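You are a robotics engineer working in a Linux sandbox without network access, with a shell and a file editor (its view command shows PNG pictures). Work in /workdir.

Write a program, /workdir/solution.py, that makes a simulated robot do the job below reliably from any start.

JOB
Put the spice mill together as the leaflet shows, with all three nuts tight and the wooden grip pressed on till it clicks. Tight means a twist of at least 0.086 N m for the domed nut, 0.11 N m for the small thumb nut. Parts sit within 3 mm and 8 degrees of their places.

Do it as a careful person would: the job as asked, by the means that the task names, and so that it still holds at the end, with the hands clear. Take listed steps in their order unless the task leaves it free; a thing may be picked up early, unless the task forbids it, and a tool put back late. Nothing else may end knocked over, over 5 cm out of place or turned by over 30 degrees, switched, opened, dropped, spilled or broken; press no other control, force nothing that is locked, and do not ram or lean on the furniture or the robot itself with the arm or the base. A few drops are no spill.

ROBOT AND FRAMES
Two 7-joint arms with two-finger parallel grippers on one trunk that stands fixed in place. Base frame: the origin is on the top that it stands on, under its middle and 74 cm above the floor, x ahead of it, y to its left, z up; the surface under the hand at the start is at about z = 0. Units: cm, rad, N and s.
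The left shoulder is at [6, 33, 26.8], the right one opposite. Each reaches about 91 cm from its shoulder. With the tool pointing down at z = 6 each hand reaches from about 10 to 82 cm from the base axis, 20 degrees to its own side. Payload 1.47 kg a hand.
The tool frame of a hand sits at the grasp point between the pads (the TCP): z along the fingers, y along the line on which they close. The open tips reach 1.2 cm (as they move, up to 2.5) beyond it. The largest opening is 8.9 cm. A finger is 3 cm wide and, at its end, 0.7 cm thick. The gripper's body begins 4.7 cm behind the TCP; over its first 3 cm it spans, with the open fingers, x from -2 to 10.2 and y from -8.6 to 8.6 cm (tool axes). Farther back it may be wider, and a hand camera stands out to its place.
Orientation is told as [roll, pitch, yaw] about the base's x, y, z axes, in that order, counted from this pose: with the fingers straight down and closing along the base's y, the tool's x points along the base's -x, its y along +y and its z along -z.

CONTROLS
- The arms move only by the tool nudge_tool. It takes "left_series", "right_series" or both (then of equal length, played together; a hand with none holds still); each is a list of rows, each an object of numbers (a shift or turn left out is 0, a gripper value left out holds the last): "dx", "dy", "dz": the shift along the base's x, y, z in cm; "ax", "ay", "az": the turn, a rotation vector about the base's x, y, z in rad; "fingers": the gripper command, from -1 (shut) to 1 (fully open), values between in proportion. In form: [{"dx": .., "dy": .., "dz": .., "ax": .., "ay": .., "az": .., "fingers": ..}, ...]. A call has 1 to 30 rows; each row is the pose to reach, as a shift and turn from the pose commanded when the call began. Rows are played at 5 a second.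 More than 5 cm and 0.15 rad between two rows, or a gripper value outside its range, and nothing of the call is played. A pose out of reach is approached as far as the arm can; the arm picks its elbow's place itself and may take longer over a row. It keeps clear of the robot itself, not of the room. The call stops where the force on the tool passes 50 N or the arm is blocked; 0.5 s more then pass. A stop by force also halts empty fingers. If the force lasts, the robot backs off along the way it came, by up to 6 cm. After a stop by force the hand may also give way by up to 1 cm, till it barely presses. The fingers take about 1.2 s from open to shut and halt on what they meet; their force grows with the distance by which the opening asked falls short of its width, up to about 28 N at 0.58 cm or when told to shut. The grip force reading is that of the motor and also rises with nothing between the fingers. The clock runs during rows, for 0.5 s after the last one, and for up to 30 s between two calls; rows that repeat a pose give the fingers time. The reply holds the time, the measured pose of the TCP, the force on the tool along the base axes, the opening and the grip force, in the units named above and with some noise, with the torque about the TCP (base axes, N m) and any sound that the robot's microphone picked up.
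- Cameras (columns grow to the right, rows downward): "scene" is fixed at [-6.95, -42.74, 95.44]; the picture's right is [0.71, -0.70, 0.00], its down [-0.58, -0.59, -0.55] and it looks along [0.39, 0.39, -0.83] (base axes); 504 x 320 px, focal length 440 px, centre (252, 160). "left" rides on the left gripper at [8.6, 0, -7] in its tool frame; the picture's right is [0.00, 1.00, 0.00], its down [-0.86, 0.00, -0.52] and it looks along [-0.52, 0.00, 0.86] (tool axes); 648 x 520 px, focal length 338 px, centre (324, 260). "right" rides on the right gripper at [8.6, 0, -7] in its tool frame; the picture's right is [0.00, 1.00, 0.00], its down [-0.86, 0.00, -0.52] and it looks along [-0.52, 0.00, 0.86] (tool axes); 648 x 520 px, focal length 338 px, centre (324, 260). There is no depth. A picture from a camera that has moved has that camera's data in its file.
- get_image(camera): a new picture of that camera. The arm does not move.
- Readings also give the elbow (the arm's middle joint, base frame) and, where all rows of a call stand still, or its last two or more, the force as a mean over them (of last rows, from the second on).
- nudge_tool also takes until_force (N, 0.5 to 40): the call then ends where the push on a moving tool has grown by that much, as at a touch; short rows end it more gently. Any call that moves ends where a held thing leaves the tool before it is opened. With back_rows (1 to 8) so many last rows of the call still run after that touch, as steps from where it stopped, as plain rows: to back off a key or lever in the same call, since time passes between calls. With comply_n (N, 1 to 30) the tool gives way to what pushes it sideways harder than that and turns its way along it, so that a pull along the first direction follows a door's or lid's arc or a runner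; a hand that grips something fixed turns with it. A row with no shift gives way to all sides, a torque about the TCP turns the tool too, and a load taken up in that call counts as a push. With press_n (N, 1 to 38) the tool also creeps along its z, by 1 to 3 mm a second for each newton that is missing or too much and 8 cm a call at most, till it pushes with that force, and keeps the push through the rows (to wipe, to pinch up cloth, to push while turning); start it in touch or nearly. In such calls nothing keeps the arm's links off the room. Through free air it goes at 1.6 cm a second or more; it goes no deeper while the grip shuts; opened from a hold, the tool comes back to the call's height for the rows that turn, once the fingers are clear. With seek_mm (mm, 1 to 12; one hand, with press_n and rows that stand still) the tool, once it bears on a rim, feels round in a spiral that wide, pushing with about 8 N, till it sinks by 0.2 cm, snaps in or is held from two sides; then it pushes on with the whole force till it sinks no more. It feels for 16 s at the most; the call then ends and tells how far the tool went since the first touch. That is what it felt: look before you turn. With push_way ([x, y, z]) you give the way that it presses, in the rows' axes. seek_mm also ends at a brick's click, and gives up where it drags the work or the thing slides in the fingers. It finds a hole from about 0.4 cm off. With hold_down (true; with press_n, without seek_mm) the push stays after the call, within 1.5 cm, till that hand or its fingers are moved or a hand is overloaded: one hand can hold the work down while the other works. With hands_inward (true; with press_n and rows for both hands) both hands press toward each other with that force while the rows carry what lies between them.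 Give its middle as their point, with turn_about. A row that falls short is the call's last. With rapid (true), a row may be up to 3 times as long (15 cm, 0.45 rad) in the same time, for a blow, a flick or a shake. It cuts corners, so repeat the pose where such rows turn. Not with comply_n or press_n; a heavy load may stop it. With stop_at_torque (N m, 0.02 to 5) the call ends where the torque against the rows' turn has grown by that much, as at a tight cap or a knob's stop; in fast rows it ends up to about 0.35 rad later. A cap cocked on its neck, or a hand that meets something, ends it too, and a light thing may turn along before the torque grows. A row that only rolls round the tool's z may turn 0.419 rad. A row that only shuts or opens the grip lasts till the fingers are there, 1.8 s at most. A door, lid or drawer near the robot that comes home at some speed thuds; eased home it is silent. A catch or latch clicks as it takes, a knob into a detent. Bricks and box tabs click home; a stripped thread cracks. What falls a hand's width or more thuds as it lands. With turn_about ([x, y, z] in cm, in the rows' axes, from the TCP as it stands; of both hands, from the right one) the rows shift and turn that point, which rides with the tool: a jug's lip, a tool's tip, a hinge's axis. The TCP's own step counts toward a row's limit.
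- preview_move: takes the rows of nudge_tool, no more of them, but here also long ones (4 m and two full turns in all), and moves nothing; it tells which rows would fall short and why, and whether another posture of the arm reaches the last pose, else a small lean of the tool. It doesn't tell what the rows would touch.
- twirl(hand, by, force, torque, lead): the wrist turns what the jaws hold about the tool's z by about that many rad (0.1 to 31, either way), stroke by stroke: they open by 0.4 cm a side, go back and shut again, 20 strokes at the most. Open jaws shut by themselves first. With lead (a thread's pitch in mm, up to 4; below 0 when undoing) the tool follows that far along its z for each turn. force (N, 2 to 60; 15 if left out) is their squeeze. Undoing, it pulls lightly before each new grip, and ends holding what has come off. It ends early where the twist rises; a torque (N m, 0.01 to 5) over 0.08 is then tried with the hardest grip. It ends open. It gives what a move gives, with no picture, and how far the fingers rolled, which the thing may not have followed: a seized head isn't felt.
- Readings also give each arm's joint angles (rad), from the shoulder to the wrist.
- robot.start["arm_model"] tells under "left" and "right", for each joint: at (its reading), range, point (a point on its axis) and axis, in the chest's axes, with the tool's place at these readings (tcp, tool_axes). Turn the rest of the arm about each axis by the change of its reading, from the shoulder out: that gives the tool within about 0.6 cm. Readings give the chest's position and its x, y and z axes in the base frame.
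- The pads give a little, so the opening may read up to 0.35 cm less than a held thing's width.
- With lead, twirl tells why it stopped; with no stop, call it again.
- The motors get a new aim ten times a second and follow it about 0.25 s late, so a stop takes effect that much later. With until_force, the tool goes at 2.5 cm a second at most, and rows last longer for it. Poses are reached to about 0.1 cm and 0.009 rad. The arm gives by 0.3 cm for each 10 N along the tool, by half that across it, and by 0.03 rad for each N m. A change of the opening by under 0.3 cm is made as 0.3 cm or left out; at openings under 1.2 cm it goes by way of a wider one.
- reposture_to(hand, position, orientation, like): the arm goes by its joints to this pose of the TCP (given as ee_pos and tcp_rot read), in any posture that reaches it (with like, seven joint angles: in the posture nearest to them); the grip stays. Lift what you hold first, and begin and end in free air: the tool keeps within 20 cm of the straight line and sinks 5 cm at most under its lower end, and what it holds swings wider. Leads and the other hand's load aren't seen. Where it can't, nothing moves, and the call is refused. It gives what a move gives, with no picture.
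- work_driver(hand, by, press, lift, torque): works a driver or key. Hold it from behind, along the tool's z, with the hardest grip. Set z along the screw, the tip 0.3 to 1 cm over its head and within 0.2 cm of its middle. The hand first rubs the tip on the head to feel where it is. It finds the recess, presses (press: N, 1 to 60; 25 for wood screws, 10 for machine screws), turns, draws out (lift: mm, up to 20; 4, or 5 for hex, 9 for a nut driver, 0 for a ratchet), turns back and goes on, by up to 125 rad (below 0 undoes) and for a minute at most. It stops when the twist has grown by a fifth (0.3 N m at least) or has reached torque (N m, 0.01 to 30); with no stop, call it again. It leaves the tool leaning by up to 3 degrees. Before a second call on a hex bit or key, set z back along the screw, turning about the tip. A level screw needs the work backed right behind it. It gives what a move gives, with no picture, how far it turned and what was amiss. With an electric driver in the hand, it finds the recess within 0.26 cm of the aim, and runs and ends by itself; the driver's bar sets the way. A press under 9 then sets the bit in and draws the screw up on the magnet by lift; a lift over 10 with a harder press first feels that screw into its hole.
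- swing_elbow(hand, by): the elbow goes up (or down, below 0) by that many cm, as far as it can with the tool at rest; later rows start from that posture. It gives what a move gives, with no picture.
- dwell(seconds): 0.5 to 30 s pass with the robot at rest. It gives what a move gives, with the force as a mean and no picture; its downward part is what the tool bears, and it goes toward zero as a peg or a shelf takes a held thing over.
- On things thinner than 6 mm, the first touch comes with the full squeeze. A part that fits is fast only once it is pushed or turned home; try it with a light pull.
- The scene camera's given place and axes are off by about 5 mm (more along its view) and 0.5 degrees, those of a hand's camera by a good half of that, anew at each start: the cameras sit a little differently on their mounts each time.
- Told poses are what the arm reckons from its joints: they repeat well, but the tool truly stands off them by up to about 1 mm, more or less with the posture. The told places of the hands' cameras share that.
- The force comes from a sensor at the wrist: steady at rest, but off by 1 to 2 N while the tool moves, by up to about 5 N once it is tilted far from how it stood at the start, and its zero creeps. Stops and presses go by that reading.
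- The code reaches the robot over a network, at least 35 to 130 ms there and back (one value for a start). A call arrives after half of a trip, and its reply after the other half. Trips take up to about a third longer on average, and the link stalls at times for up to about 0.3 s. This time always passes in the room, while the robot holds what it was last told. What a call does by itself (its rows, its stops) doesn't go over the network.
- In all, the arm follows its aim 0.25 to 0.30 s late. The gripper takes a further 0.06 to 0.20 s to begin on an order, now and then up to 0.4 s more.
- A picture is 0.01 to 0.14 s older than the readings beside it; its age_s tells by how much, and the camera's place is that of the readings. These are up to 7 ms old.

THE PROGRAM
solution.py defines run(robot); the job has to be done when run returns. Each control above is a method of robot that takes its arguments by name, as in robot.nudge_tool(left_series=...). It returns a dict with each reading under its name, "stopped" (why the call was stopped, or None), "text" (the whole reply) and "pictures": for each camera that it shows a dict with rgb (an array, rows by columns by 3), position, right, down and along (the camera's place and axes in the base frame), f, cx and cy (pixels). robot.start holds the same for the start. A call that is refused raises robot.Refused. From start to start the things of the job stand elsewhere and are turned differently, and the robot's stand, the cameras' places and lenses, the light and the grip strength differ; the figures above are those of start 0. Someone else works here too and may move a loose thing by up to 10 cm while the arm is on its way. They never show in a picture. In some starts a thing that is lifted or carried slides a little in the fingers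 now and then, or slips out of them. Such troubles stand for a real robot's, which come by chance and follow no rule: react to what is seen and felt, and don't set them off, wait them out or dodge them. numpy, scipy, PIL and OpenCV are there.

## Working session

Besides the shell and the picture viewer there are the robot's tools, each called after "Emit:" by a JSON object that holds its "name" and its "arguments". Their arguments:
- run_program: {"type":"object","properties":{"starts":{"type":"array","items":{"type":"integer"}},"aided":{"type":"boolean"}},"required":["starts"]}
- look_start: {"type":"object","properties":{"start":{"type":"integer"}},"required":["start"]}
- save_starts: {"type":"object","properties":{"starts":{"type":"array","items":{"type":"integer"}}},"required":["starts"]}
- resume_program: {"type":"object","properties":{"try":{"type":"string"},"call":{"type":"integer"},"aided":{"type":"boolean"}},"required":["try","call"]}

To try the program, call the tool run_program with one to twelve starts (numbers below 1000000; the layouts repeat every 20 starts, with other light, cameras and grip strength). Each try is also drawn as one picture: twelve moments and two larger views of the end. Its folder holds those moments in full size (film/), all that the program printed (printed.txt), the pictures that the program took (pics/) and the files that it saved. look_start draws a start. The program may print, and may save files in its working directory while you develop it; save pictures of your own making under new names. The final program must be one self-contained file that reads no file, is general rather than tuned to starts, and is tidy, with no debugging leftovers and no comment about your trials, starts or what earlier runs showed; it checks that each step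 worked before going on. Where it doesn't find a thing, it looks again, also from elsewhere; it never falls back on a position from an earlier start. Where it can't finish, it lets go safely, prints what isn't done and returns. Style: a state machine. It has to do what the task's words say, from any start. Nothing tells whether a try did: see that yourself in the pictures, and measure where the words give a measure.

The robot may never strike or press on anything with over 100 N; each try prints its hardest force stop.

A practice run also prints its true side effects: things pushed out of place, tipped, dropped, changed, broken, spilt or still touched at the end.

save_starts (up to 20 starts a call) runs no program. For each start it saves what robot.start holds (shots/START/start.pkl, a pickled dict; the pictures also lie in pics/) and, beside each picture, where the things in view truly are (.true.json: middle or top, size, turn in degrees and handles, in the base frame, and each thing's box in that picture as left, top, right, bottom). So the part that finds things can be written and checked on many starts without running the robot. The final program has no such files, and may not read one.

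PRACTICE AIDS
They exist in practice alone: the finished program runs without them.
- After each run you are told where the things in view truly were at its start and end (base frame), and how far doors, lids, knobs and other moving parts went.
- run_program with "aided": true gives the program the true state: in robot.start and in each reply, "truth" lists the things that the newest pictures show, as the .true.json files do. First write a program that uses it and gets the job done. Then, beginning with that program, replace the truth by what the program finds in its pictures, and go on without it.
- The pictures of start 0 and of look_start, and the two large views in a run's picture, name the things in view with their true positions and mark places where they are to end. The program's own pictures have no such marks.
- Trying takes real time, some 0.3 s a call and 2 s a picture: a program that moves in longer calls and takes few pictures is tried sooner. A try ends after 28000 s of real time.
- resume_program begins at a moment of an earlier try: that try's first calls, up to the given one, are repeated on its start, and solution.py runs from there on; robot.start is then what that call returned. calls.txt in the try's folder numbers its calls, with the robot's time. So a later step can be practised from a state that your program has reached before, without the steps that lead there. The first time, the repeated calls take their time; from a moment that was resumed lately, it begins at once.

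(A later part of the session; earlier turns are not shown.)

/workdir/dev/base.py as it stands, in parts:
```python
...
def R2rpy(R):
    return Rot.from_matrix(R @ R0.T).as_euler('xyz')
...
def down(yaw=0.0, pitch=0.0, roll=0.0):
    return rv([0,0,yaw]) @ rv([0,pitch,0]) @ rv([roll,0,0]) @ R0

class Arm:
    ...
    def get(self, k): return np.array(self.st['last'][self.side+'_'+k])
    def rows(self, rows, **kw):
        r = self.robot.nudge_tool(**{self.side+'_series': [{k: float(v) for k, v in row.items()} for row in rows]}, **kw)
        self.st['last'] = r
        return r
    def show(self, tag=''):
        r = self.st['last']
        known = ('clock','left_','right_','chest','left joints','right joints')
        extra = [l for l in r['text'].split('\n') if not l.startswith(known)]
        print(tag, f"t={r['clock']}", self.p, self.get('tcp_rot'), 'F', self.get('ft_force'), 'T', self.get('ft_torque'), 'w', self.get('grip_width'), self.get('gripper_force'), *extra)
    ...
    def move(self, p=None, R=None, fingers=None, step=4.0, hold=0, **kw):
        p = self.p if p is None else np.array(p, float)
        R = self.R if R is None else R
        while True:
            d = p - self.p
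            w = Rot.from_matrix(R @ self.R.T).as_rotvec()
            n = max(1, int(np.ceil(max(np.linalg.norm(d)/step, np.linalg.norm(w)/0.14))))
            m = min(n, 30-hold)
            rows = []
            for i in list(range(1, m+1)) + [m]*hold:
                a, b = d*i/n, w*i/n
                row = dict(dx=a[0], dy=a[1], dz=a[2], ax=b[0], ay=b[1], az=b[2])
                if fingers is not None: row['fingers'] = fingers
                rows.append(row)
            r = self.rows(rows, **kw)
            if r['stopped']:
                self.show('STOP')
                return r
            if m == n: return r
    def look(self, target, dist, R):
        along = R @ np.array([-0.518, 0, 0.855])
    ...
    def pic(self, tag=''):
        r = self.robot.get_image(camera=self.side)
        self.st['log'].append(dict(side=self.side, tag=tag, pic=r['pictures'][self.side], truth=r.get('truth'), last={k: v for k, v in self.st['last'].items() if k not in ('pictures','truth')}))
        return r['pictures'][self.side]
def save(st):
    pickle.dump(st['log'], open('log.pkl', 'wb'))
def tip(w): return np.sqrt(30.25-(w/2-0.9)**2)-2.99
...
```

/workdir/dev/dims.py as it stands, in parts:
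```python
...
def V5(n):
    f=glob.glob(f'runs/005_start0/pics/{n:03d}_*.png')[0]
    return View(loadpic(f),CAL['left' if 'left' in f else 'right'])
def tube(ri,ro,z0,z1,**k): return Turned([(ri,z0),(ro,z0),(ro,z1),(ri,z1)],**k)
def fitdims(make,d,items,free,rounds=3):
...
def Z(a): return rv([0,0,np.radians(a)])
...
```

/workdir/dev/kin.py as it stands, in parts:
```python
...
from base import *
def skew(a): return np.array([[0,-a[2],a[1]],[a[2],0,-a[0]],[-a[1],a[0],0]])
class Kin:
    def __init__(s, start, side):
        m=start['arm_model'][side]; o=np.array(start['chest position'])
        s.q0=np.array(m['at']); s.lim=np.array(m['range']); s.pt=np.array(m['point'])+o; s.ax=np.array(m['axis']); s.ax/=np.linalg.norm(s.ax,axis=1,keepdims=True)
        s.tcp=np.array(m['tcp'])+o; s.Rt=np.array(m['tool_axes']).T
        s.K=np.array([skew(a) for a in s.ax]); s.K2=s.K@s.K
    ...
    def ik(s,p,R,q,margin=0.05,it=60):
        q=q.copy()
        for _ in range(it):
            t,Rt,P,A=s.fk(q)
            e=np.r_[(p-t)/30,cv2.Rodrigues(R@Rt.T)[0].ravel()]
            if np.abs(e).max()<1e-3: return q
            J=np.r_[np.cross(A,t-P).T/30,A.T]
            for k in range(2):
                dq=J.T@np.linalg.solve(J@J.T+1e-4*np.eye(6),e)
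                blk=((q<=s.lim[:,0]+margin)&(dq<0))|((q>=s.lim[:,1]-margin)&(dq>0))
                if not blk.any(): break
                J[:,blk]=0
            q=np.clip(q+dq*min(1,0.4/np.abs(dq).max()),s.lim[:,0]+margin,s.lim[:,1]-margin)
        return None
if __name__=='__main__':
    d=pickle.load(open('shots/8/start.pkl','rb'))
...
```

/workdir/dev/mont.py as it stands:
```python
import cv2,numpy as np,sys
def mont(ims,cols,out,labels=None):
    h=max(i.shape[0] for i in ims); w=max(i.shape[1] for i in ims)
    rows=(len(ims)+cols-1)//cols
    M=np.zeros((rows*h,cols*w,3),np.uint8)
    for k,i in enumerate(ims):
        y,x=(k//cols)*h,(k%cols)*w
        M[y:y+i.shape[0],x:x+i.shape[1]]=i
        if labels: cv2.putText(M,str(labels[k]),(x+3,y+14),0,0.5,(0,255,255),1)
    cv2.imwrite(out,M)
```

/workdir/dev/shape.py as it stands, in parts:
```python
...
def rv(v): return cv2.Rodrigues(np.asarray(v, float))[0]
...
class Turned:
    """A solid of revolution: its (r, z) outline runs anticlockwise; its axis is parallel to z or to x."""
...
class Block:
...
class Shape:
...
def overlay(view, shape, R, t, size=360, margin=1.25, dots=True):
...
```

View /workdir/m1.png

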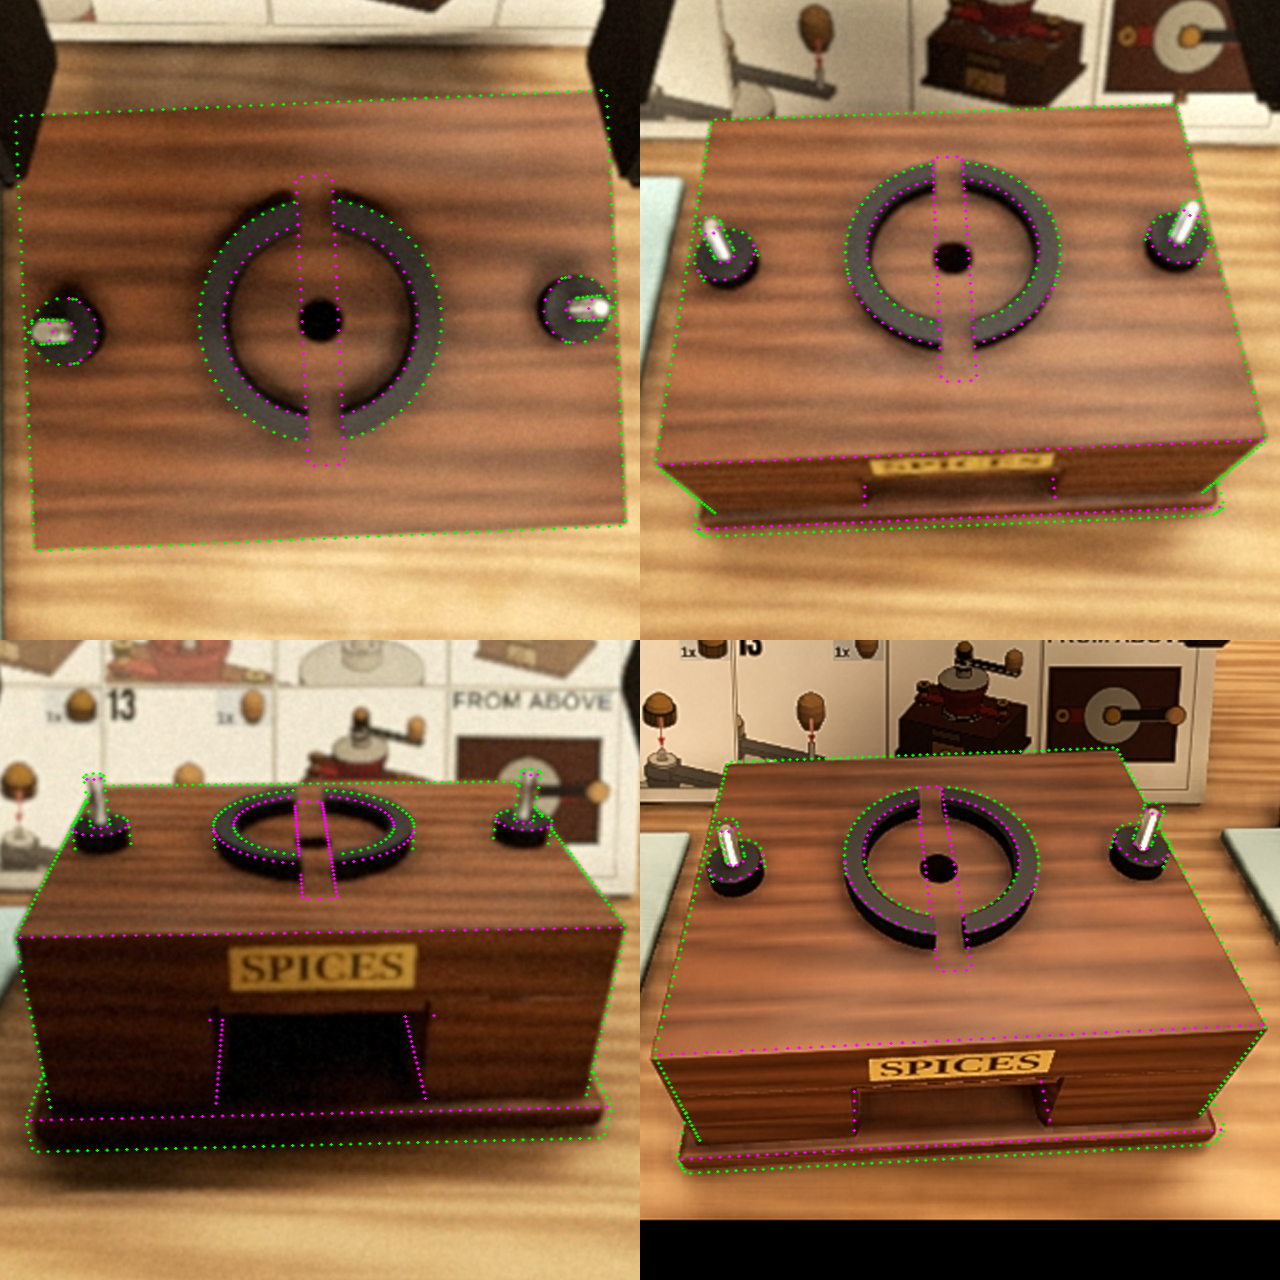

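```bash
cd /workdir; cat > /tmp/a.py <<'EOF'
import sys; sys.path.insert(0,'dev')
from dims import *
ims=[]
def go(make,d,vs,R,t,free=None,rounds=3):
    it=[[[V5(n) for n in vs],R,np.array(t,float)]]
    sh=fitdims(make,d,it,free or list(d),rounds)
    for v in it[0][0][:2]: ims.append(overlay(v,sh,*it[0][1:],size=320))
def cone(rh,rt): return Shape([Turned([(rh,0),(1.52,0),(1.5,0.8),(rt,2),(rh,2)])],gap=0.15)
go(cone,dict(rh=0.6,rt=0.93),(24,28,26),Z(0),(43.4,24.7,0.8))
def ring(ri,rb,tw,th): return Shape([Turned([(rb,0),(2.4,0),(2.4,2),(ri,2)])]+[Block((s*2.3,s*3.1),(-tw,tw),(0,th)) for s in (-1,1)],gap=0.2,reach=6)
go(ring,dict(ri=1.9,rb=1.75,tw=0.3,th=0.7),(19,22),rv([-0.3,0,0])@Z(-6),(43.9,37.8,0.65))
def hopper(rb,zb,ri,rib,fw,ft,hy,hr,bo,bi,bz,bw): return Shape([Turned([(rib,0),(rb,0),(rb,zb),(3.9,5),(ri,5),(rib,zb)]),tube(bi,bo,bz-0.8,bz)]+[Block((-fw,fw),(s*rb*0.9,s*7.9),(0,ft)) for s in (-1,1)]+[Block((-bw,bw),(s*(bo-.1),s*3.4),(bz-0.6,bz)) for s in (-1,1)]+[tube(hr,hr+0.2,0,ft,at=(0,s*hy,0)) for s in (-1,1)],gap=0.3,reach=10)
go(hopper,dict(rb=2.9,zb=1,ri=3.6,rib=2.5,fw=1.1,ft=0.3,hy=6.8,hr=0.35,bo=1.05,bi=0.68,bz=4.2,bw=0.25),(15,17,10,12),Z(90),(28,32,0.8))
def drawer(xb,xf,wt,kr): return Shape([Block((xf,xb),(-2.8,2.8),(0,3.2)),Turned([(0,-5.5),(kr,-5.5),(kr,-4.7),(.4,-4.6),(.4,xf),(0,xf)],at=(0,0,1.6),along_x=True)],[Block((xf+wt,xb-wt),(-2.8+wt,2.8-wt),(0.4,3.2))],gap=0.3,reach=10)
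go(drawer,dict(xb=5.5,xf=-3.7,wt=0.35,kr=0.8),(10,12,15,3),Z(0),(25.6,20.5,0.8))
def cover(rh,ro,zh,zr): return Shape([Turned([(rh,0),(3.45,0),(3.45,0.5),(3.9,0.5),(3.9,zr),(ro,zh),(ro,2.6),(rh,2.6)])],gap=0.25,reach=8)
go(cover,dict(rh=0.66,ro=1.17,zh=1.4,zr=0.75),(46,48),rv([0.19,0,0]),(33.4,-34.25,0.62))
def collar(rh): return Shape([tube(rh,1.3,0,1)],gap=0.15)
go(collar,dict(rh=0.7),(37,39),Z(0),(27.6,-20.4,0.8))
def washer(rh): return Shape([tube(rh,1.15,0,0.3)],gap=0.15)
go(washer,dict(rh=0.37),(32,34),Z(0),(22.5,-15,1.8))
def thumb(rh,rn,zn): return Shape([Turned([(rh,0),(rn,0),(rn,zn),(1.08,zn),(1.08,2),(rh,2)])],gap=0.15)
go(thumb,dict(rh=0.32,rn=0.6,zn=1.0),(41,44),Z(0),(26.2,-29.9,0.8))
def domed(zk,rd): return Shape([Turned([(0.32,0),(1.28,0),(1.28,zk)]+[(rd*np.cos(a),zk+(2.2-zk)*np.sin(a)) for a in np.linspace(0,np.pi/2,6)[:-1]]+[(0,2.2),(0,1.3),(0.32,1.3)])],gap=0.15)
go(domed,dict(zk=1.0,rd=1.15),(60,62),rv([0,0.56,0]),(46.8,-16.2,0.7))
def crank(sq,hz,aw,a0,a1,px,pr): return Shape([Block((-1.1,1.1),(-1.1,1.1),(0,hz)),Block((1,9.5),(-aw,aw),(a0,a1)),Turned([(0,a0+.1),(pr,a0+.1),(pr,2.4),(0,2.4)],at=(px,0,0))],[Block((-sq,sq),(-sq,sq),(0,hz))],gap=0.2,reach=8)
go(crank,dict(sq=0.45,hz=1.0,aw=0.8,a0=0,a1=0.55,px=8.7,pr=0.3),(51,53),Z(-2),(40.8,-28.15,0.8))
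def grip(r0,z1,z2,r3,z3,r4): return Shape([Turned([(0.3,0),(r0,0),(1.28,z1),(1.28,z2),(r3,z3),(r4,3.5),(0,3.5),(0,2),(.3,2)])],gap=0.15)
go(grip,dict(r0=0.8,z1=1.4,z2=2.5,r3=0.9,z3=3.2,r4=0.4),(55,58),Z(-8)@rv([0,-1.54,0]),(45.9,-35.7,1.25))
mont(ims,6,'m1.png')
EOF
time python3 /tmp/a.py
```

```text
cone {'rh': 0.55, 'rt': 0.61} [(array([43.42, 24.49,  0.98]), array([-0.01,  0.11,  0.99]), np.float64(-0.1))]
ring {'ri': 1.85, 'rb': 1.72, 'tw': 0.25, 'th': 0.61} [(array([43.95, 37.74,  0.71]), array([-0.01,  0.29,  0.96]), np.float64(-7.8))]
hopper {'rb': 2.885, 'zb': 1.125, 'ri': 3.55, 'rib': 2.52, 'fw': 1.115, 'ft': 0.285, 'hy': 6.825, 'hr': 0.18, 'bo': 1.08, 'bi': 0.695, 'bz': 4.02, 'bw': 0.3} [(array([28.06, 31.87,  0.83]), array([-0.01, -0.  ,  1.  ]), np.float64(90.1))]
drawer {'xb': 5.48, 'xf': -3.7, 'wt': 0.475, 'kr': 0.785} [(array([25.65, 20.37,  0.85]), array([-0.  , -0.01,  1.  ]), np.float64(0.1))]
cover {'rh': 0.69, 'ro': 1.185, 'zh': 1.395, 'zr': 0.815} [(array([ 33.32, -34.27,   0.68]), array([ 0.01, -0.2 ,  0.98]), np.float64(0.1))]
collar {'rh': 0.7} [(array([ 27.52, -20.5 ,   0.87]), array([0.01, 0.02, 1.  ]), np.float64(-0.0))]
washer {'rh': 0.39} [(array([ 22.48, -15.08,   1.68]), array([0.08, 0.02, 1.  ]), np.float64(-0.0))]
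thumb {'rh': 0.3, 'rn': 0.6, 'zn': 1.045} [(array([ 26.14, -30.02,   0.75]), array([0.03, 0.01, 1.  ]), np.float64(-0.0))]
domed {'zk': 1.05, 'rd': 1.28} [(array([ 46.76, -16.26,   0.63]), array([ 0.54, -0.  ,  0.84]), np.float64(0.0))]
crank {'sq': 0.45, 'hz': 0.985, 'aw': 0.8, 'a0': 0.03, 'a1': 0.52, 'px': 8.565, 'pr': 0.2} [(array([ 40.7 , -28.32,   0.79]), array([-0.,  0.,  1.]), np.float64(-1.4))]
grip {'r0': 0.8, 'z1': 1.175, 'z2': 2.61, 'r3': 0.985, 'z3': 3.215, 'r4': 0.385} [(array([ 45.93, -35.89,   1.12]), array([-0.98,  0.17,  0.07]), np.float64(-8.7))]
real	0m9.923s
user	0m9.984s
sys	0m0.120s
```

View /workdir/m1.png

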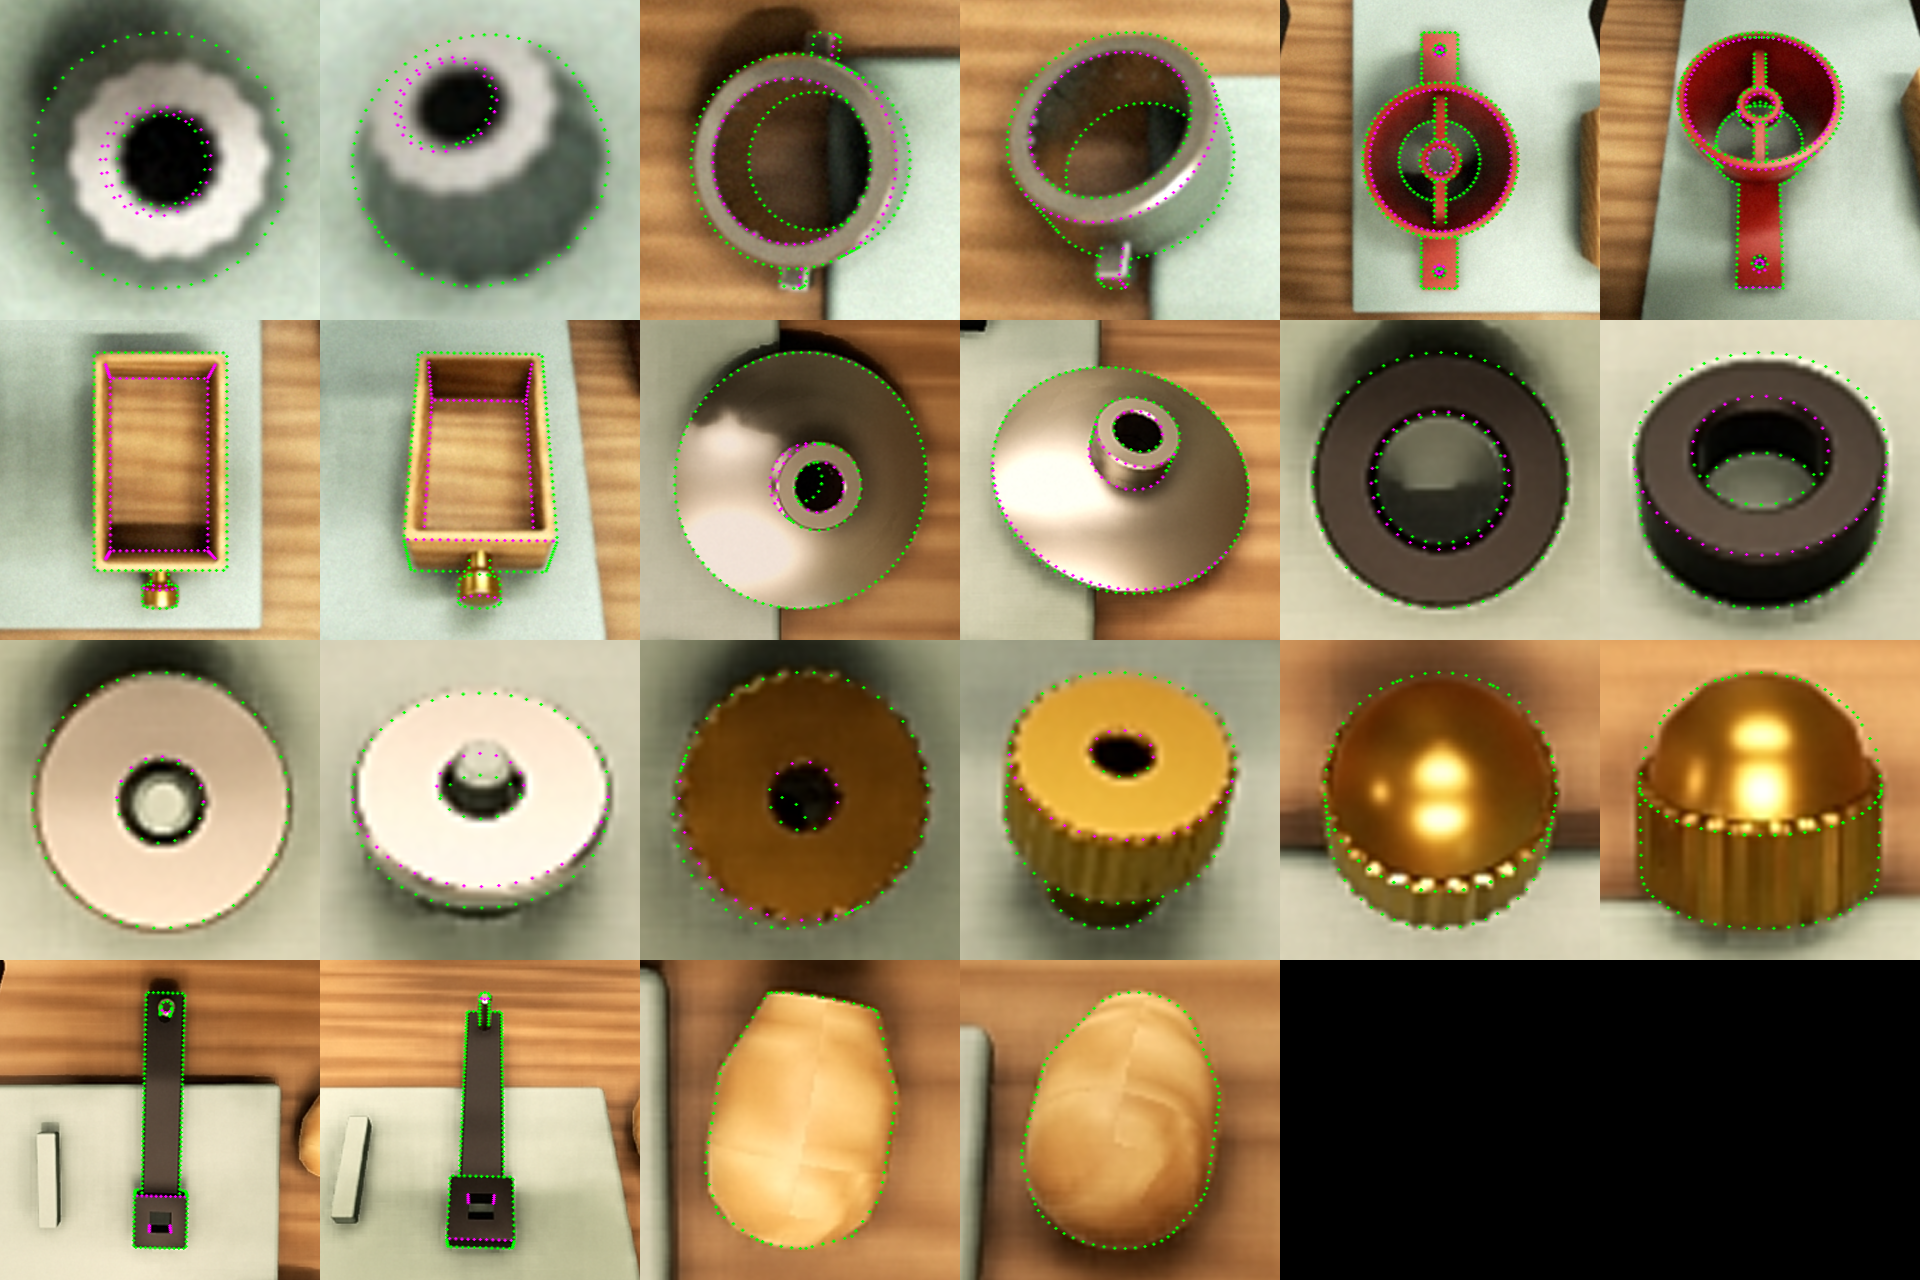

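```bash
cd /workdir; python3 - <<'EOF'
s=open('dev/kin.py').read()
k=s[s.index('def skew'):s.index("if __name__")]
k=k.replace("np.abs(dq).max())","(np.abs(dq).max()+1e-9))")
k+='''
def plan(A,p,R):
    k=A.kin; sg=1 if A.side=='right' else -1
    w=p-R[:,2]*22-k.pt[1]; az=np.arctan2(w[1],w[0]); best=None
    for sw in (0,-0.5,0.5):
      for q7 in (-2.4,0,2.4):
        q=k.ik(p,R,np.array([sg*az-0.8*sw,-0.4,sw,2.3,0,1.0,q7]),margin=0.1)
        if q is None: continue
        c=abs(q[2])+0.5*abs(q[4])+3*max(0,abs(q[6])-2.6)+2*max(0,0.5-q[5])+0.05*np.abs(q-A.get('joint angles')).sum()
        if best is None or c<best[0]: best=(c,q)
    return best[1]
def goto(A,p,R):
    p=np.array(p,float); q=plan(A,p,R); t0=A.st['last']['clock']
    A.st['last']=A.robot.reposture_to(hand=A.side,position=[float(x) for x in p],orientation=[float(x) for x in R2rpy(R)],like=[float(x) for x in q])
    print('goto',q,A.get('joint angles'),A.p-p,round(A.st['last']['clock']-t0,1),A.st['last']['stopped'])
def Z(a): return rv([0,0,np.radians(a)])
def setup(robot):
    st = {'last': robot.start}
    L = Arm(robot, 'left', st); Rr = Arm(robot, 'right', st)
    S0={'chest position':[0.01,0,26.79],'arm_model':AM}
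    L.kin=Kin(S0,'left'); Rr.kin=Kin(S0,'right')
    return st,L,Rr
def fine(A,p,R):
    A.move(p,R,hold=2,step=2.5)
    if np.linalg.norm(A.p-p)>0.04: A.move(p,R,hold=2)
def pick(A,Rp,tp,at,w,Rt,extra=1.4):
    """tips' middle at part point `at`; returns part pose in tool"""
    g=tp+Rp@np.array(at)-Rt[:,2]*tip(w)
    goto(A,[g[0],g[1],max(20,g[2]+8)],Rt); A.grip(min(8.9,w+extra))
    A.move(g-Rt[:,2]*3,Rt); fine(A,g,Rt); A.grip(0,1); A.show('pick')
    H=(A.R.T@Rp, A.R.T@(tp-A.p))
    A.move(A.p+[0,0,3],step=1.5); A.pic('held')
    return H
def tool(H,Rp,tp):
    R=Rp@H[0].T
    return tp-R@H[1],R
def truth(A,*names):
    A.pic('chk')
    for t in A.st['log'][-1]['truth']:
        if any(n in t['name'] for n in names): print('  TRUE',t['name'],t['centre'],t['yaw'],t['tilt'],t['foot_top_z'], {k:v for k,v in t.items() if k not in ('name','centre','size','yaw','tilt','foot_top_z','box')})
'''
import pickle
k+='AM='+repr(pickle.load(open('shots/0/start.pkl','rb'))['arm_model'])+'\n'
open('dev/exp.py','w').write(k)
EOF
cat dev/base.py dev/exp.py > solution.py; cat >> solution.py <<'EOF'

def run(robot):
    st,L,Rr=setup(robot)
    RB,B=Z(2.4),np.array([38.47,3.62,0])
    bp=lambda *v: B+RB@np.array(v)
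    goto(Rr,[30,-40,30],down(-0.8))
    A=L
    H=pick(A,Z(0),np.array([25.63,20.43,0.8]),(-2.4,0,1.3),5.6,down())
    A.move(A.p+[0,0,2])
    A.move(*tool(H,RB,bp(-12.5,0,5))); fine(A,*tool(H,RB,bp(-12.2,0,1.4))); A.pic('before')
    A.move(*tool(H,RB,bp(-5.7,0,1.4)),step=0.5,until_force=5); A.show('in')
    A.grip(7.2); A.move(A.p+[-3,0,3]); truth(A,'drawer','box')
    A.grip(0); A.move(bp(-13.6,0,2.2+2.45),down(0.04))
    A.move(bp(-8,0,2.2+2.45),step=0.4,until_force=4); A.show('pushed')
    A.move(A.p+[-2,0,0]); A.move(A.p+[0,0,14]); truth(A,'drawer','box')
    H=pick(A,Z(0),np.array([41.5,19.22,0.8]),(0,0,9.2),1.2,down())
    A.move(A.p+[0,0,8]); A.move(*tool(H,RB,bp(0,0,11))); fine(A,*tool(H,RB,bp(0,0,7.6))); A.pic('before')
    A.move(*tool(H,RB,bp(0,0,3)),step=0.4,until_force=5); A.show('spindle'); print('depth',A.p+A.R@H[1])
    A.grip(3); A.move(A.p+[0,0,8]); truth(A,'spindle','box')
    top=A.p[2]
    H=pick(A,Z(0),np.array([43.4,24.6,0.8]),(0.55,0,0.85),3.1,down(0,-0.5))
    A.move(A.p+[0,0,18]); A.move(*tool(H,RB,bp(0,0,20))); A.pic('before'); fine(A,*tool(H,RB,bp(0,0,19.3)))
    A.move(*tool(H,RB,bp(0,0,7)),step=0.5,until_force=5); A.show('cone'); print('depth',A.p+A.R@H[1]); A.pic('down')
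    save(st)
EOF
```

```text
(no output)
```

Emit:
{"name": "run_program", "arguments": {"starts": [0], "aided": true}}

```text
start 0: the program ran to its end; ended at 77 s after 56 calls; force stops 0; side effects: spice box is still touched; cone burr is still touched; picture: runs/008_start0/film.png
truly, at the start (base frame, cm): spice mill box middle [38.5, 3.7, 4.8], turned -88.0 degrees; spice drawer middle [25.6, 20.5, 2.4], turned -90.0 degrees; mill spindle middle [41.5, 19.3, 7.4], turned -90.0 degrees; cone burr middle [43.4, 24.7, 1.8], turned 61.0 degrees; ring burr middle [43.9, 38.1, 1.6], turned 84.0 degrees; red hopper middle [28.0, 32.0, 3.3], turned 0.0 degrees; hopper cover middle [33.4, -34.5, 1.9], turned 5.0 degrees; spacer collar middle [27.6, -20.4, 1.3], turned 171.0 degrees; iron crank middle [45.0, -28.3, 2.0], turned -2.0 degrees; crank washer middle [22.5, -15.0, 2.0], turned -90.0 degrees; small thumb nut middle [22.5, -25.8, 1.8], turned -90.0 degrees; small thumb nut middle [26.2, -29.9, 1.8], turned 74.0 degrees; domed nut middle [47.4, -16.2, 1.6], turned -80.0 degrees; wooden crank grip middle [44.2, -35.5, 1.3], turned -98.0 degrees; spice mill leaflet middle [58.4, 9.3, 13.3], turned -91.0 degrees; burr board middle [32.5, 26.5, 1.9], turned -90.0 degrees
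truly, at the end (base frame, cm): spice mill box middle [38.6, 3.7, 4.8], turned -88.0 degrees; spice drawer middle [36.5, 3.6, 2.8], turned -88.0 degrees; mill spindle middle [38.6, 3.7, 11.5], turned -88.0 degrees; cone burr middle [38.6, 3.7, 8.2], turned 63.0 degrees; red hopper middle [28.0, 32.0, 3.3], turned 0.0 degrees; hopper cover middle [33.4, -34.5, 1.9], turned 5.0 degrees; iron crank middle [45.0, -28.3, 2.0], turned -2.0 degrees; small thumb nut middle [26.2, -29.9, 1.8], turned 74.0 degrees; domed nut middle [47.4, -16.2, 1.6], turned -80.0 degrees; wooden crank grip middle [44.2, -35.5, 1.3], turned -98.0 degrees; spice mill leaflet middle [58.4, 9.3, 13.3], turned -91.0 degrees; burr board middle [32.5, 26.5, 1.9], turned -90.0 degrees; crank board middle [32.5, -22.5, 1.3], turned -90.0 degrees
2 -0.4] T [-0.03 -0.03  0.  ] w 5.6 27.7
  TRUE spice mill box [38.5, 3.7, 4.8] -88.0 0 [0.0, 9.5] {}
  TRUE spice drawer [32.7, 3.4, 2.8] -87.0 0 [1.2, 4.4] {}
STOP t=30.9 [29.43  3.27  4.61] [ 0.   -0.    0.04] F [-0.6  0.2 -0.2] T [-0.03 -0.09  0.  ] w 0.0 22.9 stopped in row 14 (left hand): the force on the tool changed by as much as was asked; the commanded pose now lies on the row's line, as far along as the tool got
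pushed t=30.9 [29.43  3.27  4.61] [ 0.   -0.    0.04] F [-0.6  0.2 -0.2] T [-0.03 -0.09  0.  ] w 0.0 22.9 stopped in row 14 (left hand): the force on the tool changed by as much as was asked; the commanded pose now lies on the row's line, as far along as the tool got
  TRUE spice mill box [38.6, 3.7, 4.8] -88.0 0 [0.0, 9.5] {}
  TRUE spice drawer [36.5, 3.6, 2.8] -88.0 0 [1.2, 4.4] {}
goto [ 0.44 -0.27 -0.07  2.39 -0.02  1.02 -2.75] [ 0.45 -0.27 -0.08  2.39 -0.02  1.02 -2.75] [0.05 0.01 0.05] 1.7 None
pick t=41.7 [41.49 19.31 12.49] [-0.  0. -0.] F [-0.2 -0.1  0.3] T [-0.03 -0.06  0.01] w 1.19 27.9
STOP t=50.6 [38.46  3.71 16.58] [-0.01 -0.01  0.04] F [ 0.3 -0.6  0. ] T [ 0.   -0.09  0.01] w 1.19 27.6 stopped in row 9 (left hand): the force on the tool changed by as much as was asked; the commanded pose now lies on the row's line, as far along as the tool got
spindle t=50.6 [38.46  3.71 16.58] [-0.01 -0.01  0.04] F [ 0.3 -0.6  0. ] T [ 0.   -0.09  0.01] w 1.19 27.6 stopped in row 9 (left hand): the force on the tool changed by as much as was asked; the commanded pose now lies on the row's line, as far along as the tool got
depth [38.53  3.58  4.89]
  TRUE spice mill box [38.6, 3.7, 4.8] -88.0 0 [0.0, 9.5] {}
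  TRUE mill spindle [38.5, 3.7, 11.5] -88.0 0 [4.9, 18.2] {}
goto [ 0.24 -0.58  0.    2.84 -0.29  0.41 -2.65] [ 0.28 -0.58 -0.03  2.84 -0.33  0.41 -2.63] [ 0.01  0.04 -0.02] 1.7 None
pick t=62.2 [42.77 24.61  3.88] [ 0.  -0.5 -0. ] F [-1.1  0.1  0.1] T [ 0.02 -0.16  0.02] w 3.07 28.4
STOP t=77.0 [37.86  3.56 10.29] [ 0.   -0.5   0.03] F [-1.3 -0.2  0.4] T [ 0.06 -0.14  0.04] w 3.07 28.4 stopped in row 25 (left hand): the force on the tool changed by as much as was asked; the commanded pose now lies on the row's line, as far along as the tool got
cone t=77.0 [37.86  3.56 10.29] [ 0.   -0.5   0.03] F [-1.3 -0.2  0.4] T [ 0.06 -0.14  0.04] w 3.07 28.4 stopped in row 25 (left hand): the force on the tool changed by as much as was asked; the commanded pose now lies on the row's line, as far along as the tool got
depth [38.48  3.59  7.21]
```

```bash
cd /workdir; cut -c1-200 runs/008_start0/printed.txt | head -5; tail -2 runs/008_start0/calls.txt; cat dev/base.py dev/exp.py > solution.py; cat >> solution.py <<'EOF'

def run(robot):
    st,L,Rr=setup(robot)
    RB,B=Z(2.4),np.array([38.54,3.62,0])
    bp=lambda *v: B+RB@np.array(v)
    A=L
    A.grip(4.2); A.move(A.p-A.R[:,2]*4); A.move(A.p+[-3,0,14])
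    Rp=rv([-0.295,0,0])@Z(-7.5); tp=np.array([43.95,37.85,0.66])
    H=pick(A,Rp,tp,(0.3,0,1.55),4.8,Rp@down(0,-0.4))
    A.move(A.p+[0,0,18]); A.move(*tool(H,RB,bp(0,0,20))); fine(A,*tool(H,RB,bp(0,0,19.3)))
    A.move(*tool(H,RB,bp(0,0,10))); fine(A,*tool(H,RB,bp(0,0,9.6))); A.pic('before')
    A.move(*tool(H,RB,bp(0,0,6.8)),step=0.4,until_force=5); A.show('ring'); print('depth',A.p+A.R@H[1]); A.pic('down')
    A.grip(6); A.move(A.p-A.R[:,2]*4); A.move(A.p+[-3,0,14]); truth(A,'ring','box','cone','spindle')
    H=pick(A,Z(90),np.array([28.03,31.95,0.8]),(0,0,4.2),7.8,down(np.pi/2))
    A.move(A.p+[0,0,18]); goto(A,*tool(H,RB,bp(0,0,20))); fine(A,*tool(H,RB,bp(0,0,15.5))); A.pic('before')
    A.move(*tool(H,RB,bp(0,0,7.5)),step=0.4,until_force=5); A.show('hopper'); print('depth',A.p+A.R@H[1]); A.pic('down')
    A.grip(8.9); A.move(A.p+[0,0,12]); truth(A,'hopper','box','cone','spindle')
    goto(A,[30,35,30],down(0.5))
    A=Rr
    H=pick(A,Z(0),np.array([26.2,-29.95,0.8]),(0,0,1.0),2.2,down(-np.pi/2))
    A.move(A.p+[0,0,12]); p,R=tool(H,Z(0),bp(0,6.8,20)); A.move(p,R); fine(A,*tool(H,Z(0),bp(0,6.8,10.2))); A.pic('before')
    A.move(*tool(H,Z(0),bp(0,6.8,8)),step=0.3,until_force=3); A.show('nut'); print('depth',A.p+A.R@H[1]); A.pic('down')
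    save(st)
EOF
```

```text
goto [-0.25 -0.81 -0.02  2.49 -0.02  1.46 -2.61] [-0.22 -0.81 -0.05  2.49 -0.03  1.46 -2.59] [-0.02 -0.06 -0.04] 2.5 None
goto [ 0.65 -0.97 -0.01  2.85 -0.01  1.26 -2.5 ] [ 0.67 -0.98 -0.04  2.85 -0.03  1.26 -2.48] [ 0.01  0.05 -0.04] 1.6 None
pick t=11.0 [23.24 20.38  4.24] [-0.   -0.    0.01] F [-0.1 -0.2  0.4] T [0.02 0.01 0.01] w 5.6 27.2
in t=22.3 [30.32  3.17  4.8 ] [0.   0.   0.06] F [-0.4  0.2 -0.4] T [-0.03 -0.03  0.  ] w 5.6 27.7
  TRUE spice mill box [38.5, 3.7, 4.8] -88.0 0 [0.0, 9.5] {}
55 77.0 s nudge_tool
56 77.1 s get_image
```

Emit:
{"name": "resume_program", "arguments": {"try": "008_start0", "call": 55, "aided": true}}

```text
start 0: the program did not end by itself; ended at 16286 s after 19666 calls; force stops 0; side effects: ring burr is still touched; picture: runs/009_start0/film.png
truly, at the start (base frame, cm): spice mill box middle [38.5, 3.7, 4.8], turned -88.0 degrees; spice drawer middle [25.6, 20.5, 2.4], turned -90.0 degrees; mill spindle middle [41.5, 19.3, 7.4], turned -90.0 degrees; cone burr middle [43.4, 24.7, 1.8], turned 61.0 degrees; ring burr middle [43.9, 38.1, 1.6], turned 84.0 degrees; red hopper middle [28.0, 32.0, 3.3], turned 0.0 degrees; hopper cover middle [33.4, -34.5, 1.9], turned 5.0 degrees; spacer collar middle [27.6, -20.4, 1.3], turned 171.0 degrees; iron crank middle [45.0, -28.3, 2.0], turned -2.0 degrees; crank washer middle [22.5, -15.0, 2.0], turned -90.0 degrees; small thumb nut middle [22.5, -25.8, 1.8], turned -90.0 degrees; small thumb nut middle [26.2, -29.9, 1.8], turned 74.0 degrees; domed nut middle [47.4, -16.2, 1.6], turned -80.0 degrees; wooden crank grip middle [44.2, -35.5, 1.3], turned -98.0 degrees; spice mill leaflet middle [58.4, 9.3, 13.3], turned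 -91.0 degrees; burr board middle [32.5, 26.5, 1.9], turned -90.0 degrees
truly, at the end (base frame, cm): spice mill box middle [38.5, 3.7, 4.8], turned -88.0 degrees; spice drawer middle [36.4, 3.6, 2.8], turned -88.0 degrees; mill spindle middle [38.4, 3.7, 11.5], turned -88.0 degrees; cone burr middle [38.4, 3.7, 8.2], turned 63.0 degrees; ring burr middle [39.3, 8.5, 21.0], turned 102.0 degrees; red hopper middle [28.0, 32.0, 3.3], turned 0.0 degrees; hopper cover middle [33.4, -34.5, 1.9], turned 5.0 degrees; iron crank middle [45.0, -28.3, 2.0], turned -2.0 degrees; small thumb nut middle [26.2, -29.9, 1.8], turned 74.0 degrees; domed nut middle [47.4, -16.2, 1.6], turned -80.0 degrees; wooden crank grip middle [44.2, -35.5, 1.3], turned -98.0 degrees; spice mill leaflet middle [58.4, 9.3, 13.3], turned -91.0 degrees; burr board middle [32.5, 26.5, 1.9], turned -90.0 degrees; crank board middle [32.5, -22.5, 1.3], turned -90.0 degrees
goto [-0.24 -0.45 -0.1   2.67  0.62  0.73  2.3 ] [-0.26 -0.45 -0.08  2.67  0.62  0.74  2.3 ] [0.01 0.03 0.04] 5.5 None
pick t=93.2 [43.37 38.99  4.22] [-0.33 -0.43 -0.01] F [-1.6 -0.3  0.9] T [ 0.07 -0.11  0.1 ] w 4.81 27.2
```

```bash
cd /workdir; cut -c1-250 $(ls -d runs/* | tail -1)/printed.txt | head -30
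```

```text
goto [-0.24 -0.45 -0.1   2.67  0.62  0.73  2.3 ] [-0.26 -0.45 -0.08  2.67  0.62  0.74  2.3 ] [0.01 0.03 0.04] 5.5 None
pick t=93.2 [43.37 38.99  4.22] [-0.33 -0.43 -0.01] F [-1.6 -0.3  0.9] T [ 0.07 -0.11  0.1 ] w 4.81 27.2
```

```bash
cd /workdir; sed -n '62,72p;5000,5002p' runs/009_start0/calls.txt; tail -2 runs/009_start0/calls.txt; ls runs/009_start0; du -sh runs; df -h /workdir | tail -1
```

```text
62 90.3 s nudge_tool
63 91.5 s nudge_tool
64 93.2 s nudge_tool
65 94.2 s nudge_tool
66 94.3 s get_image
67 96.0 s nudge_tool
68 99.1 s nudge_tool
69 100.7 s nudge_tool
70 101.5 s nudge_tool
71 102.3 s nudge_tool
72 103.2 s nudge_tool
5000 4161.8 s nudge_tool
5001 4162.6 s nudge_tool
5002 4163.4 s nudge_tool
19720 16285.5 s nudge_tool
19721 16286.3 s nudge_tool
calls.txt
film
film.png
pics
printed.txt
solution.py
194M	runs
/dev/vda        252G  1.7G   80G   2% /
```

```bash
cd /workdir; python3 - <<'EOF'
s=open('dev/base.py').read()
s=s.replace("""        while True:
            d = p - self.p""","""        for _ in range(3):
            d = p - self.p""")
s=s.replace("""            if m == n: return r
""","""            if 'out of reach' in r['text']:
                self.show('SHORT'); raise RuntimeError('fell short')
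            if m == n: return r
        raise RuntimeError('move too long')
""")
s=s.replace("""    def rows(self, rows, **kw):
""","""    def rows(self, rows, **kw):
        self.st['n'] = self.st.get('n', 0) + 1
        if self.st['n'] > 400: raise RuntimeError('call budget')
""")
open('dev/base.py','w').write(s)
EOF
cat dev/base.py dev/exp.py > solution.py; cat >> solution.py <<'EOF'

def run(robot):
    st,L,Rr=setup(robot)
    RB,B=Z(2.4),np.array([38.5,3.62,0])
    bp=lambda *v: B+RB@np.array(v)
    A=L
    try:
        A.grip(4.2); A.move(A.p-A.R[:,2]*4); A.move(A.p+[-3,0,14])
        Rp=rv([-0.295,0,0])@Z(-7.5); tp=np.array([43.95,37.85,0.66])
        H=pick(A,Rp,tp,(0.3,0,1.55),4.8,Rp@down(0,-0.4))
        A.move(A.p+[0,0,18]); goto(A,*tool(H,RB,bp(0,0,21))); fine(A,*tool(H,RB,bp(0,0,19.3)))
        A.move(*tool(H,RB,bp(0,0,10))); fine(A,*tool(H,RB,bp(0,0,9.6))); A.pic('before')
        A.move(*tool(H,RB,bp(0,0,6.8)),step=0.4,until_force=5); A.show('ring'); print('depth',A.p+A.R@H[1]); A.pic('down')
        A.grip(6); A.move(A.p-A.R[:,2]*4); A.move(A.p+[-3,0,14]); truth(A,'ring','box','cone','spindle')
        H=pick(A,Z(90),np.array([28.03,31.95,0.8]),(0,0,4.2),7.8,down(np.pi/2))
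        A.move(A.p+[0,0,18]); goto(A,*tool(H,RB,bp(0,0,20))); fine(A,*tool(H,RB,bp(0,0,15.5))); A.pic('before')
        A.move(*tool(H,RB,bp(0,0,7.5)),step=0.4,until_force=5); A.show('hopper'); print('depth',A.p+A.R@H[1]); A.pic('down')
        A.grip(8.9); A.move(A.p+[0,0,12]); truth(A,'hopper','box','cone','spindle')
        goto(A,[30,35,30],down(0.5))
        A=Rr
        H=pick(A,Z(0),np.array([26.2,-29.95,0.8]),(0,0,1.0),2.2,down(-np.pi/2))
        A.move(A.p+[0,0,12]); p,R=tool(H,Z(0),bp(0,6.8,20)); goto(A,p,R); fine(A,*tool(H,Z(0),bp(0,6.8,10.2))); A.pic('before')
        A.move(*tool(H,Z(0),bp(0,6.8,8)),step=0.3,until_force=3); A.show('nut'); print('depth',A.p+A.R@H[1]); A.pic('down')
    finally:
        save(st)
EOF
```

```text
(no output)
```

Emit:
{"name": "resume_program", "arguments": {"try": "008_start0", "call": 55, "aided": true}}

```text
start 0: the program ran to its end; ended at 161 s after 59 calls; force stops 0; side effects: spice nut is still touched; picture: runs/010_start0/film.png
truly, at the start (base frame, cm): spice mill box middle [38.5, 3.7, 4.8], turned -88.0 degrees; spice drawer middle [25.6, 20.5, 2.4], turned -90.0 degrees; mill spindle middle [41.5, 19.3, 7.4], turned -90.0 degrees; cone burr middle [43.4, 24.7, 1.8], turned 61.0 degrees; ring burr middle [43.9, 38.1, 1.6], turned 84.0 degrees; red hopper middle [28.0, 32.0, 3.3], turned 0.0 degrees; hopper cover middle [33.4, -34.5, 1.9], turned 5.0 degrees; spacer collar middle [27.6, -20.4, 1.3], turned 171.0 degrees; iron crank middle [45.0, -28.3, 2.0], turned -2.0 degrees; crank washer middle [22.5, -15.0, 2.0], turned -90.0 degrees; small thumb nut middle [22.5, -25.8, 1.8], turned -90.0 degrees; small thumb nut middle [26.2, -29.9, 1.8], turned 74.0 degrees; domed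 nut middle [47.4, -16.2, 1.6], turned -80.0 degrees; wooden crank grip middle [44.2, -35.5, 1.3], turned -98.0 degrees; spice mill leaflet middle [58.4, 9.3, 13.3], turned -91.0 degrees; burr board middle [32.5, 26.5, 1.9], turned -90.0 degrees
truly, at the end (base frame, cm): spice mill box middle [38.5, 3.7, 4.8], turned -88.0 degrees; spice drawer middle [36.4, 3.6, 2.8], turned -88.0 degrees; mill spindle middle [38.5, 3.7, 11.6], turned -88.0 degrees; cone burr middle [38.4, 3.7, 8.2], turned 64.0 degrees; ring burr middle [38.3, 3.7, 8.6], turned 94.0 degrees; red hopper middle [38.5, 3.7, 11.0], turned -88.0 degrees; hopper cover middle [33.4, -34.5, 1.9], turned 5.0 degrees; spacer collar middle [27.6, -20.4, 1.3], turned 171.0 degrees; iron crank middle [45.0, -28.3, 2.0], turned -2.0 degrees; small thumb nut middle [38.1, 10.5, 10.3], turned 74.0 degrees; domed nut middle [47.4, -16.2, 1.6], turned -80.0 degrees; wooden crank grip middle [44.2, -35.5, 1.3], turned -98.0 degrees; spice mill leaflet middle [58.4, 9.3, 13.3], turned -91.0 degrees; burr board middle [32.5, 26.5, 1.9], turned -90.0 degrees; crank board middle [32.5, -22.5, 1.3], turned -90.0 degrees; yellow napkin middle [59.1, 47.2, 2.1], its own corners [[64.1, 57.1, 0.6], [58.9, 49.1, 0.1], [58.2, 37.3, 0.1], [59.7, 49.0, 6.4]], 17% lying open
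ool got
depth [38.52  3.53  7.85]
  TRUE spice mill box [38.5, 3.7, 4.8] -88.0 0 [0.0, 9.5] {}
  TRUE mill spindle [38.4, 3.7, 11.5] -88.0 0 [4.9, 18.2] {}
  TRUE cone burr [38.4, 3.7, 8.2] 63.0 0 [7.2, 9.2] {}
  TRUE ring burr [38.4, 3.8, 8.6] 95.0 11 [6.9, 10.3] {}
goto [ 0.06 -0.94 -0.01  2.84 -0.01  1.24 -1.51] [ 0.08 -0.93 -0.03  2.84 -0.02  1.24 -1.5 ] [-0.03  0.05 -0.05] 1.8 None
pick t=124.0 [28.05 31.98  6.65] [-0.    0.    1.57] F [-1.7  0.   0.6] T [ 0.   -0.21  0.01] w 7.8 27.1
goto [ 0.73 -0.12  0.01  2.09  0.    1.18 -2.37] [ 0.64 -0.12  0.09  2.08  0.02  1.18 -2.38] [-0.01 -0.07 -0.02] 2.0 None
STOP t=136.1 [38.6   3.64 14.46] [ 0.   -0.01  0.05] F [ 0.5  0.1 -1.6] T [ 0.09 -0.19 -0.01] w 7.8 27.6 stopped in row 21 (left hand): the force on the tool changed by as much as was asked; the commanded pose now lies on the row's line, as far along as the tool got
hopper t=136.1 [38.6   3.64 14.46] [ 0.   -0.01  0.05] F [ 0.5  0.1 -1.6] T [ 0.09 -0.19 -0.01] w 7.8 27.6 stopped in row 21 (left hand): the force on the tool changed by as much as was asked; the commanded pose now lies on the row's line, as far along as the tool got
depth [38.61  3.7   8.61]
  TRUE spice mill box [38.5, 3.7, 4.8] -88.0 0 [0.0, 9.5] {}
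  TRUE mill spindle [38.5, 3.7, 11.6] -88.0 2 [4.9, 18.2] {}
  TRUE cone burr [38.4, 3.7, 8.2] 64.0 1 [7.2, 9.3] {}
  TRUE red hopper [38.5, 3.7, 11.0] -88.0 5 [8.1, 14.0] {}
  TRUE hopper cover [33.4, -34.5, 1.9] 5.0 11 [-0.2, 4.1] {}
goto [ 0.22 -0.86 -0.2   2.5  -0.15  1.49 -2.54] [ 0.21 -0.86 -0.19  2.51 -0.15  1.49 -2.55] [-0.03  0.06  0.01] 1.9 None
goto [ 0.15 -1.02 -0.    2.87 -0.    1.29 -1.42] [ 0.15 -1.02  0.    2.87  0.    1.29 -1.42] [-0.03  0.01 -0.04] 2.1 None
pick t=150.0 [ 26.21 -29.91   4.34] [-0.   -0.   -1.57] F [0.2 0.  0. ] T [0.   0.   0.01] w 2.12 27.8
goto [ 1.02  0.24 -0.09  1.73  0.02  1.18 -0.65] [ 0.96  0.24 -0.03  1.72  0.01  1.19 -0.65] [ 0.03 -0.07 -0.03] 3.1 None
STOP t=160.9 [38.17 10.49 12.83] [-0.01  0.   -1.58] F [-0.4 -0.4 -0.4] T [0.04 0.02 0.  ] w 2.12 27.4 stopped in row 5 (right hand): the force on the tool changed by as much as was asked; the commanded pose now lies on the row's line, as far along as the tool got
nut t=160.9 [38.17 10.49 12.83] [-0.01  0.   -1.58] F [-0.4 -0.4 -0.4] T [0.04 0.02 0.  ] w 2.12 27.4 stopped in row 5 (right hand): the force on the tool changed by as much as was asked; the commanded pose now lies on the row's line, as far along as the tool got
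depth [38.15 10.46  9.29]
```

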